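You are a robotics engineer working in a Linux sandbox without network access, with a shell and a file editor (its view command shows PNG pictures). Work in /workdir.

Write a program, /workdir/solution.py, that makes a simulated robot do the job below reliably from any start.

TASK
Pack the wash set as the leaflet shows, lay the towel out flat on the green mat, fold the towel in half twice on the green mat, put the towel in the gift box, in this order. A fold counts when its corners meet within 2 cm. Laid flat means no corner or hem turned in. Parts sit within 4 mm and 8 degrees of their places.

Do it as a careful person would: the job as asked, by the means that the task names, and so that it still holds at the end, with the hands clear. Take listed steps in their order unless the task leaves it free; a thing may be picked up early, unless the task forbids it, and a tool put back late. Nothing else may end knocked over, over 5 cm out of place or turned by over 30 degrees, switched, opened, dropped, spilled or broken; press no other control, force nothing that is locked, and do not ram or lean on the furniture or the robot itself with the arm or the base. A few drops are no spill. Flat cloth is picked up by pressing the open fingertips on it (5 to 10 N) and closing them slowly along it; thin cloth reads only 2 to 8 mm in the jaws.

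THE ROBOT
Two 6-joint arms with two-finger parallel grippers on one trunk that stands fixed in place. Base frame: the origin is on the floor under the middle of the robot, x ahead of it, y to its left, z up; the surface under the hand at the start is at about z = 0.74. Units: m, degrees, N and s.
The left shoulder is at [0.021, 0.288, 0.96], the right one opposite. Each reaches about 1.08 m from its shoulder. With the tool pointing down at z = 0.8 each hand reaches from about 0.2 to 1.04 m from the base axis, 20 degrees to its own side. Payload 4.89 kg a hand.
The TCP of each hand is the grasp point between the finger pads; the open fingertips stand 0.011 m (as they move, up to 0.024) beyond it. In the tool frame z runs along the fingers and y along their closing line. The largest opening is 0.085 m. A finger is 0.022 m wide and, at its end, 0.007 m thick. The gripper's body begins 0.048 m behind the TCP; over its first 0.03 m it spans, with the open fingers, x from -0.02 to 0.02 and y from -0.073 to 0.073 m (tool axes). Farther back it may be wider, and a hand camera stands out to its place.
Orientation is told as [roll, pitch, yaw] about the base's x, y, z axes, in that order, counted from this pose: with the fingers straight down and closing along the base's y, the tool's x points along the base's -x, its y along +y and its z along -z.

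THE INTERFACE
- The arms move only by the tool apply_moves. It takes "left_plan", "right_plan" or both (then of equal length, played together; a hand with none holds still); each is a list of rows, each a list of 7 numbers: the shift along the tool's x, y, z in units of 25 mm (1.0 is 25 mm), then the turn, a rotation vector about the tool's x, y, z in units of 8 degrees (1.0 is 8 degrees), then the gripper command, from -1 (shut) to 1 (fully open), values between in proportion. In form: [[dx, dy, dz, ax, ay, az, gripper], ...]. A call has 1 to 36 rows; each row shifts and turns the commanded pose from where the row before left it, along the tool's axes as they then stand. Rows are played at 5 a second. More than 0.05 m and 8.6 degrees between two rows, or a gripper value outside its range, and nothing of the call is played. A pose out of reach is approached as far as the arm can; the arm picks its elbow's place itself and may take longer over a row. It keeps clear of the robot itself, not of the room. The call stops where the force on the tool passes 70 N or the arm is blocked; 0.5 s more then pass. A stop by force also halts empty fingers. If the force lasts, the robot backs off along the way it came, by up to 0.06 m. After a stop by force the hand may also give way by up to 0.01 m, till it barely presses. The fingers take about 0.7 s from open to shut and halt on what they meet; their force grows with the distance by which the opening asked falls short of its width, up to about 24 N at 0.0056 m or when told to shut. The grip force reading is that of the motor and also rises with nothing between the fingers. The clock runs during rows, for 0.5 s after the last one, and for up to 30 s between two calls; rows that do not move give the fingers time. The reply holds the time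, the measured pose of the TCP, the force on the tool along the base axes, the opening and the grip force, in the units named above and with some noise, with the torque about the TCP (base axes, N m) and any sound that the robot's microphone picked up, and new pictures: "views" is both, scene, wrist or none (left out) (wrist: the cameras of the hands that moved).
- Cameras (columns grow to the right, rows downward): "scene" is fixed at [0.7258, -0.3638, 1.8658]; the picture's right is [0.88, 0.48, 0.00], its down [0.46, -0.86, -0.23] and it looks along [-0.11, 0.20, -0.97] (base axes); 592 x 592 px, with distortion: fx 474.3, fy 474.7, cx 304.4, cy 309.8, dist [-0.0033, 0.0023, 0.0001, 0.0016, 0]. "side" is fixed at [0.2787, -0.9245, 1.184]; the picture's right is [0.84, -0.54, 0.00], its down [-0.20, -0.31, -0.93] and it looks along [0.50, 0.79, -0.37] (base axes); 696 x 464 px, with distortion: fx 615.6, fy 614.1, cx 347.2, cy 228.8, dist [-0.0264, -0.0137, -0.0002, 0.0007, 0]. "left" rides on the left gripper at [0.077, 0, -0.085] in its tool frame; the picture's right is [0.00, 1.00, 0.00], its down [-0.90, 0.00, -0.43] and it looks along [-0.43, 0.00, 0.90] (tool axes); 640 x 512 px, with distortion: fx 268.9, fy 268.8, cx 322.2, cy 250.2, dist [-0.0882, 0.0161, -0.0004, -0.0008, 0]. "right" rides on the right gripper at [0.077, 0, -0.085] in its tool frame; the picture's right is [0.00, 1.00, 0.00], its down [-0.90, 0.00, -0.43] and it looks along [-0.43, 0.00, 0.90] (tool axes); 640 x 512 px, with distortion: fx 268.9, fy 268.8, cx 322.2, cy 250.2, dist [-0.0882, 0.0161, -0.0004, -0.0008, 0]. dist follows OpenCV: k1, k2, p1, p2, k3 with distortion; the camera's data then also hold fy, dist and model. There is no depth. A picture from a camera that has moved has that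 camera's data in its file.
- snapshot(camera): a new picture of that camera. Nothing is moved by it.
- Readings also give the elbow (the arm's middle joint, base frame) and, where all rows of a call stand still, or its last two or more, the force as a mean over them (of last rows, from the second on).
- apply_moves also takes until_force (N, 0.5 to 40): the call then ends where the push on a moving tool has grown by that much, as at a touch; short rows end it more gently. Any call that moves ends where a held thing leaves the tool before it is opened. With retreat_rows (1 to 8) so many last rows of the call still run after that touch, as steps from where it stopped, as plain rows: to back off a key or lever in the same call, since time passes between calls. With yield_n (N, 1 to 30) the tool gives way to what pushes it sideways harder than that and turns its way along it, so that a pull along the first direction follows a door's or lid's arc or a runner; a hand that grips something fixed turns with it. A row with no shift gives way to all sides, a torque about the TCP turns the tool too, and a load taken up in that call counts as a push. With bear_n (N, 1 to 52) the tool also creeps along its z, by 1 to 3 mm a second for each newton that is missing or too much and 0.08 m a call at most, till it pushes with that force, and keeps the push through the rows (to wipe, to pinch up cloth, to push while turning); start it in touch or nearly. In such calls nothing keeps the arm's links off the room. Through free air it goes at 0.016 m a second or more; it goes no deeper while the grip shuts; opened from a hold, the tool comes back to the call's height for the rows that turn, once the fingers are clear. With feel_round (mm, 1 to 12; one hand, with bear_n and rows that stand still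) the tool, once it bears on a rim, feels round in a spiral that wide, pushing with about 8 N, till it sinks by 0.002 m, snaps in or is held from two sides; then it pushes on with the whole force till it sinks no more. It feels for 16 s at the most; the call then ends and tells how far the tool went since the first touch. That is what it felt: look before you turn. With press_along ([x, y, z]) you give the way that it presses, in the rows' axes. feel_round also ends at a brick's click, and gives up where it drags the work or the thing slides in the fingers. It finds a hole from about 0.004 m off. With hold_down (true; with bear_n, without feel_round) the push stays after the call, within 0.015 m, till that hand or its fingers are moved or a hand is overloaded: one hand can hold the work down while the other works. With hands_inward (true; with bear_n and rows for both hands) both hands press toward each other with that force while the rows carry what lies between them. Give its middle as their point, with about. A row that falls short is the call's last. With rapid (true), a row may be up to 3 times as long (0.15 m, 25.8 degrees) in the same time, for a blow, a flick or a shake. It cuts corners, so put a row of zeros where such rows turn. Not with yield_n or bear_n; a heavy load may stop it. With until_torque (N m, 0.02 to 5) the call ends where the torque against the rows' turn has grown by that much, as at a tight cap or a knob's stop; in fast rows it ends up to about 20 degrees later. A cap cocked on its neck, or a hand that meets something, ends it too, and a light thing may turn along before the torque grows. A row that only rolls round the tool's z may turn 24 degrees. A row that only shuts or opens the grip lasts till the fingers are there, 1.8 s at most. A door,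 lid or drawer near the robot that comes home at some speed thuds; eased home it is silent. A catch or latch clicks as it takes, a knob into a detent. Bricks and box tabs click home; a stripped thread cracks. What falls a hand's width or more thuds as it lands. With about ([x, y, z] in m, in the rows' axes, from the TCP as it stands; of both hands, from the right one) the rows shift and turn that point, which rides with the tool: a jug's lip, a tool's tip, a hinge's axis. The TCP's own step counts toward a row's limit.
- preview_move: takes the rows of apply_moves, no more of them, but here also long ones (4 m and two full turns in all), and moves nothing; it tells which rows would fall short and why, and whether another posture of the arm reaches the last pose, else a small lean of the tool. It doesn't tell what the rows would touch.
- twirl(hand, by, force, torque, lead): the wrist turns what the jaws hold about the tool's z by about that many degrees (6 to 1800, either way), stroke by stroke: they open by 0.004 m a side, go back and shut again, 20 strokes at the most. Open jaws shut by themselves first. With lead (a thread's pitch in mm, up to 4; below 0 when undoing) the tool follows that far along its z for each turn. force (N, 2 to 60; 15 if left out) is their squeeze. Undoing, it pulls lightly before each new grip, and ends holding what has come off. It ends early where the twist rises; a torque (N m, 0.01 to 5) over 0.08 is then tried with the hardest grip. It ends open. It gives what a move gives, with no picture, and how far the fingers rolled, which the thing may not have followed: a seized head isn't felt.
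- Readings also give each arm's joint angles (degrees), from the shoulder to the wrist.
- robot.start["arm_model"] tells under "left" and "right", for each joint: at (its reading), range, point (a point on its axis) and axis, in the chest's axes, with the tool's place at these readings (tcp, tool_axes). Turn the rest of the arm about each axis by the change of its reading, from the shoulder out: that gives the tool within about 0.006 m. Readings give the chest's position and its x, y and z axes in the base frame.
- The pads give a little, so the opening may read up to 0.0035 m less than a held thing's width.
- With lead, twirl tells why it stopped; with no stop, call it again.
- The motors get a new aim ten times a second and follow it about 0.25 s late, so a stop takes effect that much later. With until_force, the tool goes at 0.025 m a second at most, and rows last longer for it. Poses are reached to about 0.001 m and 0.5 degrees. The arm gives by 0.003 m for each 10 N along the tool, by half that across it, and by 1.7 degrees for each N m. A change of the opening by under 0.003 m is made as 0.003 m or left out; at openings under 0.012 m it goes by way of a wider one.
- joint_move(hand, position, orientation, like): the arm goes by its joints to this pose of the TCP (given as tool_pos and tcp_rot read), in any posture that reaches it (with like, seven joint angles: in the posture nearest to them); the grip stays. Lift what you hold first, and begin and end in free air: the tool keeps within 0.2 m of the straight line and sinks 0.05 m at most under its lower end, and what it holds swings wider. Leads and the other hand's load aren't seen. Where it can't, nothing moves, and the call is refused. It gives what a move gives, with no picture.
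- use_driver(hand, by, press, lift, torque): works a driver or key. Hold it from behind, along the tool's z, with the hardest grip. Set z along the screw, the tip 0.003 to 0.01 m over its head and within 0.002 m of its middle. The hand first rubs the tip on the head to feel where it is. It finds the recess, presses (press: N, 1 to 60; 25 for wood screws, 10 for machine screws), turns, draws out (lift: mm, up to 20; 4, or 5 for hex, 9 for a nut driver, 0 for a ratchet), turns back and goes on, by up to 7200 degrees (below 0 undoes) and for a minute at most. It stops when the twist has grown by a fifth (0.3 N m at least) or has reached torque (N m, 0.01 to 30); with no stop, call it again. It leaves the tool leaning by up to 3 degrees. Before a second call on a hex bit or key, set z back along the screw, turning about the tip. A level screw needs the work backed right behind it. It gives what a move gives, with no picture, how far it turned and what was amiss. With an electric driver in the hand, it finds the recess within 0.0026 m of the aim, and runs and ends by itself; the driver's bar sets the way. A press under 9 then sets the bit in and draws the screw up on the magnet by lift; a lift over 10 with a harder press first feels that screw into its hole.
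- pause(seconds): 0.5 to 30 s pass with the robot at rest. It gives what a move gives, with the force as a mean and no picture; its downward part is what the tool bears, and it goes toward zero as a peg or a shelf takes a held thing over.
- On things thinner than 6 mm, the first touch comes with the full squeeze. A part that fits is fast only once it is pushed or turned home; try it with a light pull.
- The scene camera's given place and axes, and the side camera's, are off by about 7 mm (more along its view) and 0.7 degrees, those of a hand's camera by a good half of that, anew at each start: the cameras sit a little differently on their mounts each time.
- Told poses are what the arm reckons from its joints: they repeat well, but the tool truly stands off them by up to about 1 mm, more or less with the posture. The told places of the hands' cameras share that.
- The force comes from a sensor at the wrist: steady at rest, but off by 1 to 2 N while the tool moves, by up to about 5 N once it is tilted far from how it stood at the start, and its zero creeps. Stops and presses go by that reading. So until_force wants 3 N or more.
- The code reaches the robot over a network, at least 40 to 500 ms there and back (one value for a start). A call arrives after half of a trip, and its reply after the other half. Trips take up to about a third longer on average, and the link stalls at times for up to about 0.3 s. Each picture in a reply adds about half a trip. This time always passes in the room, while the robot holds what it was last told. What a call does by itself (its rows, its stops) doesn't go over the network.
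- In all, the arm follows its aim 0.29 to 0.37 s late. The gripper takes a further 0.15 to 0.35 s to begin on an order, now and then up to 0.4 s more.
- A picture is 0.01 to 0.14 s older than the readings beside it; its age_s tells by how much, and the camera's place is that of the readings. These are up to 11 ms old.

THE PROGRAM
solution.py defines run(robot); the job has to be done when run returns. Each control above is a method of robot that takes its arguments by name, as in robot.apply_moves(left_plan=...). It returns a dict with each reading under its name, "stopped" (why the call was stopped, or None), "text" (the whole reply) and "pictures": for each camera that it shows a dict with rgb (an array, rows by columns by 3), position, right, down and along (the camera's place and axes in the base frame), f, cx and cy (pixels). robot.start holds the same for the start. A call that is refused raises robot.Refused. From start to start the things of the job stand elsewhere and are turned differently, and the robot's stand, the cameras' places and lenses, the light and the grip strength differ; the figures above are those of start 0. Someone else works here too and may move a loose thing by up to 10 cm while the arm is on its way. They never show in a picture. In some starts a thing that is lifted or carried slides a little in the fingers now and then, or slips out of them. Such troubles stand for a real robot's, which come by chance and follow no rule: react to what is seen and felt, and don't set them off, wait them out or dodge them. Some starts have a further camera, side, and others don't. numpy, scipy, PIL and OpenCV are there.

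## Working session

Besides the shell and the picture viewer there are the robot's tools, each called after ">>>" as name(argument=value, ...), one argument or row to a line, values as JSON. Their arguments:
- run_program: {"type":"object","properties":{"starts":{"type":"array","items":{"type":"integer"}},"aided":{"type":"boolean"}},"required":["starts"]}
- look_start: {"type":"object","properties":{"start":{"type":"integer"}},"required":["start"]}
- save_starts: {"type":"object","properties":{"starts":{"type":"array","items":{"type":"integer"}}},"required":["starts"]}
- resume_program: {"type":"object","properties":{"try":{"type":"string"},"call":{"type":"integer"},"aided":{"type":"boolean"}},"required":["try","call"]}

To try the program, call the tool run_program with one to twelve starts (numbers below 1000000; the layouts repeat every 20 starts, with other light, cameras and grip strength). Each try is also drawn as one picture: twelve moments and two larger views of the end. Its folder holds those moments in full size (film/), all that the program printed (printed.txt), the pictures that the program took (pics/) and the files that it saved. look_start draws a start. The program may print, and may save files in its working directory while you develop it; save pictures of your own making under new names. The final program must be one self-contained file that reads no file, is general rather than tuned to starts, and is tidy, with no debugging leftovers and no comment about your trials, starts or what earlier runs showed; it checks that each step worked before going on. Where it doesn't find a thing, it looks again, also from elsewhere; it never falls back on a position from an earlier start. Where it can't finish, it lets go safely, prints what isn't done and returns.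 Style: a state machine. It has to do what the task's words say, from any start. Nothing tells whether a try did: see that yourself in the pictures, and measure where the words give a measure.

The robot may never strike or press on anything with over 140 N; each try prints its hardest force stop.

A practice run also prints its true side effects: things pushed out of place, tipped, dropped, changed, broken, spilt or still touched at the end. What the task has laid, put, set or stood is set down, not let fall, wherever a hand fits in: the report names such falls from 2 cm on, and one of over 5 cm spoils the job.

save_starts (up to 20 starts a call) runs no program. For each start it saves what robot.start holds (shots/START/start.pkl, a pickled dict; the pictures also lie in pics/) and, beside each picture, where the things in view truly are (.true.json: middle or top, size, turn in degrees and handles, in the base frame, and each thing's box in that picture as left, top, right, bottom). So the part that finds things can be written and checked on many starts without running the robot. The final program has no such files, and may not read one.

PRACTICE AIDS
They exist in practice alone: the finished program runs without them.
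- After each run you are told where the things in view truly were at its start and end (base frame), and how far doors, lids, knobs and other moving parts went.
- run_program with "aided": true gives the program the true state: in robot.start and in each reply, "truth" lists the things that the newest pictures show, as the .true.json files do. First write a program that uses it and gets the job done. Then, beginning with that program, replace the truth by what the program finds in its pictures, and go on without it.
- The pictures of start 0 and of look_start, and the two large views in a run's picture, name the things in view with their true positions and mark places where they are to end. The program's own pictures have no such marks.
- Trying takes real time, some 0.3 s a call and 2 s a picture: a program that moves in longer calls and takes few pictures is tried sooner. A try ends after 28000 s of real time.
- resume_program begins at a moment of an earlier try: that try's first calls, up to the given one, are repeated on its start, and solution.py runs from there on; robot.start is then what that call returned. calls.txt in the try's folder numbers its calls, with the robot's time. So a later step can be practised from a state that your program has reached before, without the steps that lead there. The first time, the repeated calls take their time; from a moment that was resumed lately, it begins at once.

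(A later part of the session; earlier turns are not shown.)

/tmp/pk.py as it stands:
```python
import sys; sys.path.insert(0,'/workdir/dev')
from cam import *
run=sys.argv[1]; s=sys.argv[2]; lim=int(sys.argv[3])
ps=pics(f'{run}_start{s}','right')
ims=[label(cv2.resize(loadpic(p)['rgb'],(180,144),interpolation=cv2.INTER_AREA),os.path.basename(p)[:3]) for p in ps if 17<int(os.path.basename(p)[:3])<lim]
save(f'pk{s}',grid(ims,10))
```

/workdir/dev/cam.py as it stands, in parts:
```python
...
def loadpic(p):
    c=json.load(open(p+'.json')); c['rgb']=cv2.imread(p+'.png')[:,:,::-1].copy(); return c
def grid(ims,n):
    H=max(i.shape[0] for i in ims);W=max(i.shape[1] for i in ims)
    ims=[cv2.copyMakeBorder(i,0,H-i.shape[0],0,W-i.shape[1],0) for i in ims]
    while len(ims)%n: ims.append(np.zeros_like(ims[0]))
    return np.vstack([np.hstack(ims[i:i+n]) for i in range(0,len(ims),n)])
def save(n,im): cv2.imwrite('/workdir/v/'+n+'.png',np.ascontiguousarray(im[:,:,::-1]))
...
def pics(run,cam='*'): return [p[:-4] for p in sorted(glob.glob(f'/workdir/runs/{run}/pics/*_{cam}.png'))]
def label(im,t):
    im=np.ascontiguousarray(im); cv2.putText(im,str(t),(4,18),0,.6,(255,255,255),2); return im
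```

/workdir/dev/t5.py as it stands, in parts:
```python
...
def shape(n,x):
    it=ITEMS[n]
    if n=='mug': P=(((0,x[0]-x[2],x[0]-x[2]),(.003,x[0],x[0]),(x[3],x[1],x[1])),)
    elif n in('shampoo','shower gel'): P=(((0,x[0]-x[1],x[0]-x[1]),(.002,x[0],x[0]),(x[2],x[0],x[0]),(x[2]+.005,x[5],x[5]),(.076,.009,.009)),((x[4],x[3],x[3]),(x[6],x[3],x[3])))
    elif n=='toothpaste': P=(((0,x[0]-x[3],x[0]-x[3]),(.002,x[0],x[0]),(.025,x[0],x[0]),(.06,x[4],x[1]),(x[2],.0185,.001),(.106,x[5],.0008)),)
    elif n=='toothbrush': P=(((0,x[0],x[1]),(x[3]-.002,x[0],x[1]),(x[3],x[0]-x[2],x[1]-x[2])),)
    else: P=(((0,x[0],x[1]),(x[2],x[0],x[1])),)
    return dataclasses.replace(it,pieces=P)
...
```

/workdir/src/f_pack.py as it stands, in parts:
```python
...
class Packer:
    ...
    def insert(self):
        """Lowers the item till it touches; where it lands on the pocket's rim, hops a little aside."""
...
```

View /workdir/v/pk3.png

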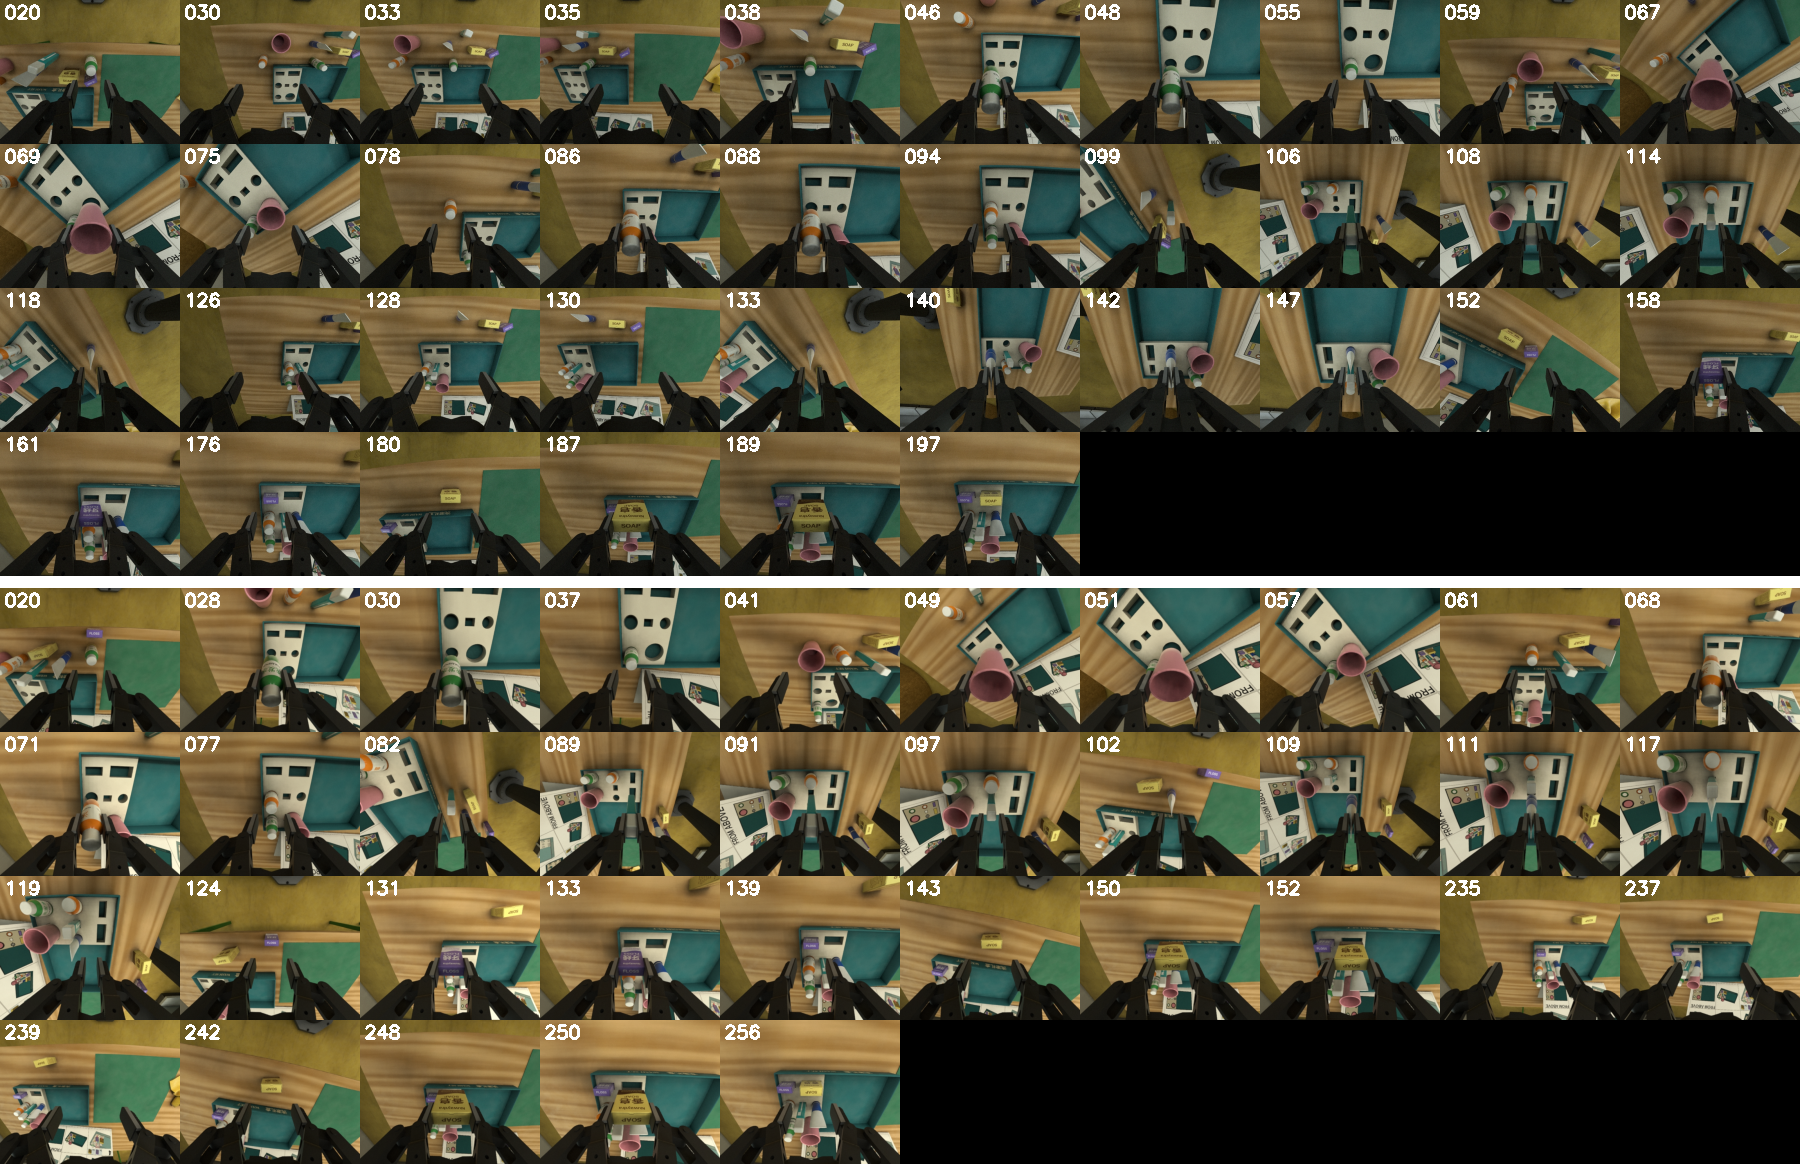

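View /workdir/v/pk212.png

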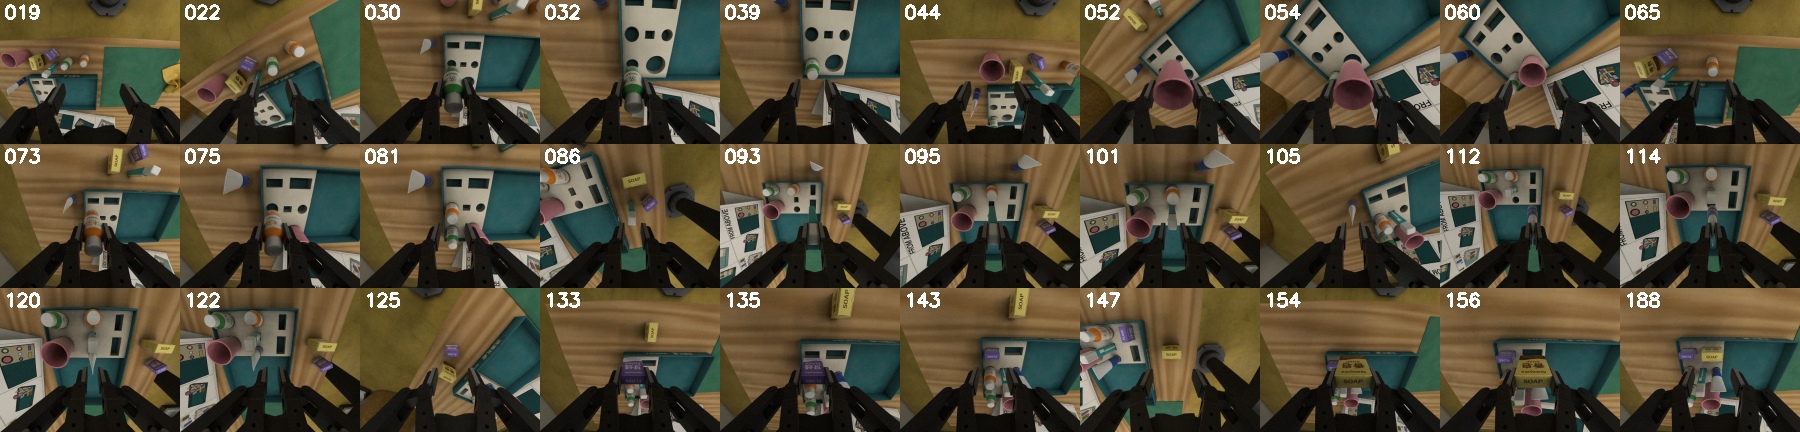

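```bash
cd /workdir; for r in 032_start247 030_start206 031_start219; do echo $r; awk '{printf "%s:%s%s ",$1,$2,substr($4,1,1)}' runs/$r/calls.txt | cut -d' ' -f14-34; done; ls runs/032_start247/film runs/031_start219/pics/*_right.png | xargs -n1 basename | cut -c1-7 | tr '\n' ' '
python3 /tmp/pk.py 031 219 171
cat > /tmp/c.py <<'EOF'
import sys; sys.path.insert(0,'/workdir/dev')
from cam import *
ims=[]
for n in ('017','020','035','038'):
    import os
    p=f'/workdir/runs/032_start247/pics/{n}_right'
    if not os.path.exists(p+'.png'): p=[q for q in pics('032_start247','right') if int(os.path.basename(q)[:3])<20][-1]
    c=loadpic(p); ims.append(label(cv2.resize(c['rgb'][60:380],None,fx=.7,fy=.7),os.path.basename(p)[:3]))
a=grid(ims,4); b=cv2.imread('/workdir/v/pk219.png')[:,:,::-1]
save('c',grid([a,b],1)[np.r_[0:a.shape[0],b.shape[0]:2*b.shape[0]]])
EOF
python3 /tmp/c.py
```

```text
032_start247
14:22.2s 15:55.0a 16:55.2s 17:57.6a 18:62.2a 19:64.8a 20:66.9a 21:68.9a 22:70.7a 23:72.4a 24:72.6s 25:75.2a 26:75.5s 27:77.2a 28:77.5s 29:90.4a 30:90.6s 31:92.4a 32:97.0a 33:100.5a 34:102.5a
030_start206
14:22.8s 15:54.8a 16:55.1s 17:57.9a 18:62.6a 19:65.2a 20:67.0a 21:69.0a 22:70.9a 23:71.1s 24:73.1a 25:73.3s 26:76.1a 27:76.3s 28:89.3a 29:89.6s 30:91.5a 31:96.2a 32:98.7a 33:100.8a 34:103.2a
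031_start219
14:21.4s 15:53.2a 16:53.4s 17:55.4a 18:60.0a 19:62.3a 20:64.3a 21:66.8a 22:67.0s 23:69.1a 24:69.3s 25:71.1a 26:74.4a 27:76.2a 28:77.8a 29:78.0s 30:80.5a 31:82.6a 32:82.8s 33:85.4a 34:89.2a
000_rig 002_rig 005_rig 007_rig 010_rig 012_rig 015_rig 017_rig 020_rig 028_rig 030_rig 036_rig 040_rig 048_rig 050_rig 056_rig 061_rig 068_rig 071_rig 077_rig 082_rig 084_rig 086_rig 089_rig 092_rig 099_rig 101_rig 107_rig 111_rig 118_rig 121_rig 126_rig 131_rig 138_rig 140_rig 145_rig 150_rig 157_rig 159_rig 167_rig 202_rig 213_rig 218_rig 262_rig 266_rig 268_rig film: 00_0s.p 01_55s. 02_75s. 03_109s 04_132s 05_168s 06_198s 07_268s 08_316s 09_397s 10_469s 11_570s 
```

View /workdir/v/c.png

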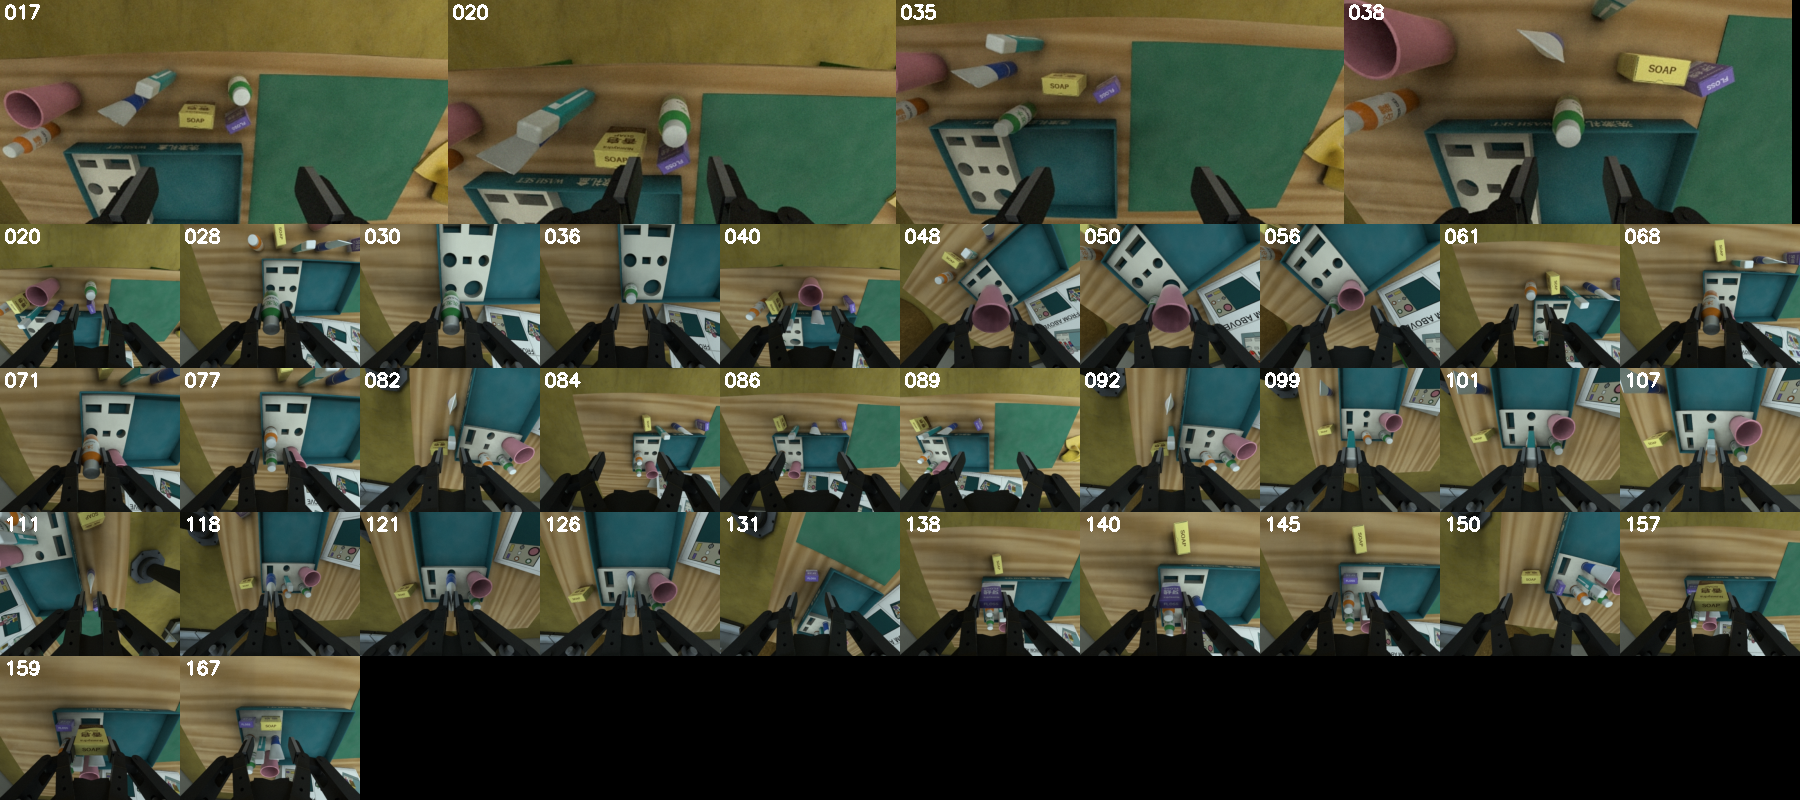

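```bash
cd /workdir; cmp solution.py runs/032_start255/solution.py && echo identical; grep -cE "open\(|pickle|imwrite|truth" solution.py
```

```text
identical
0
```

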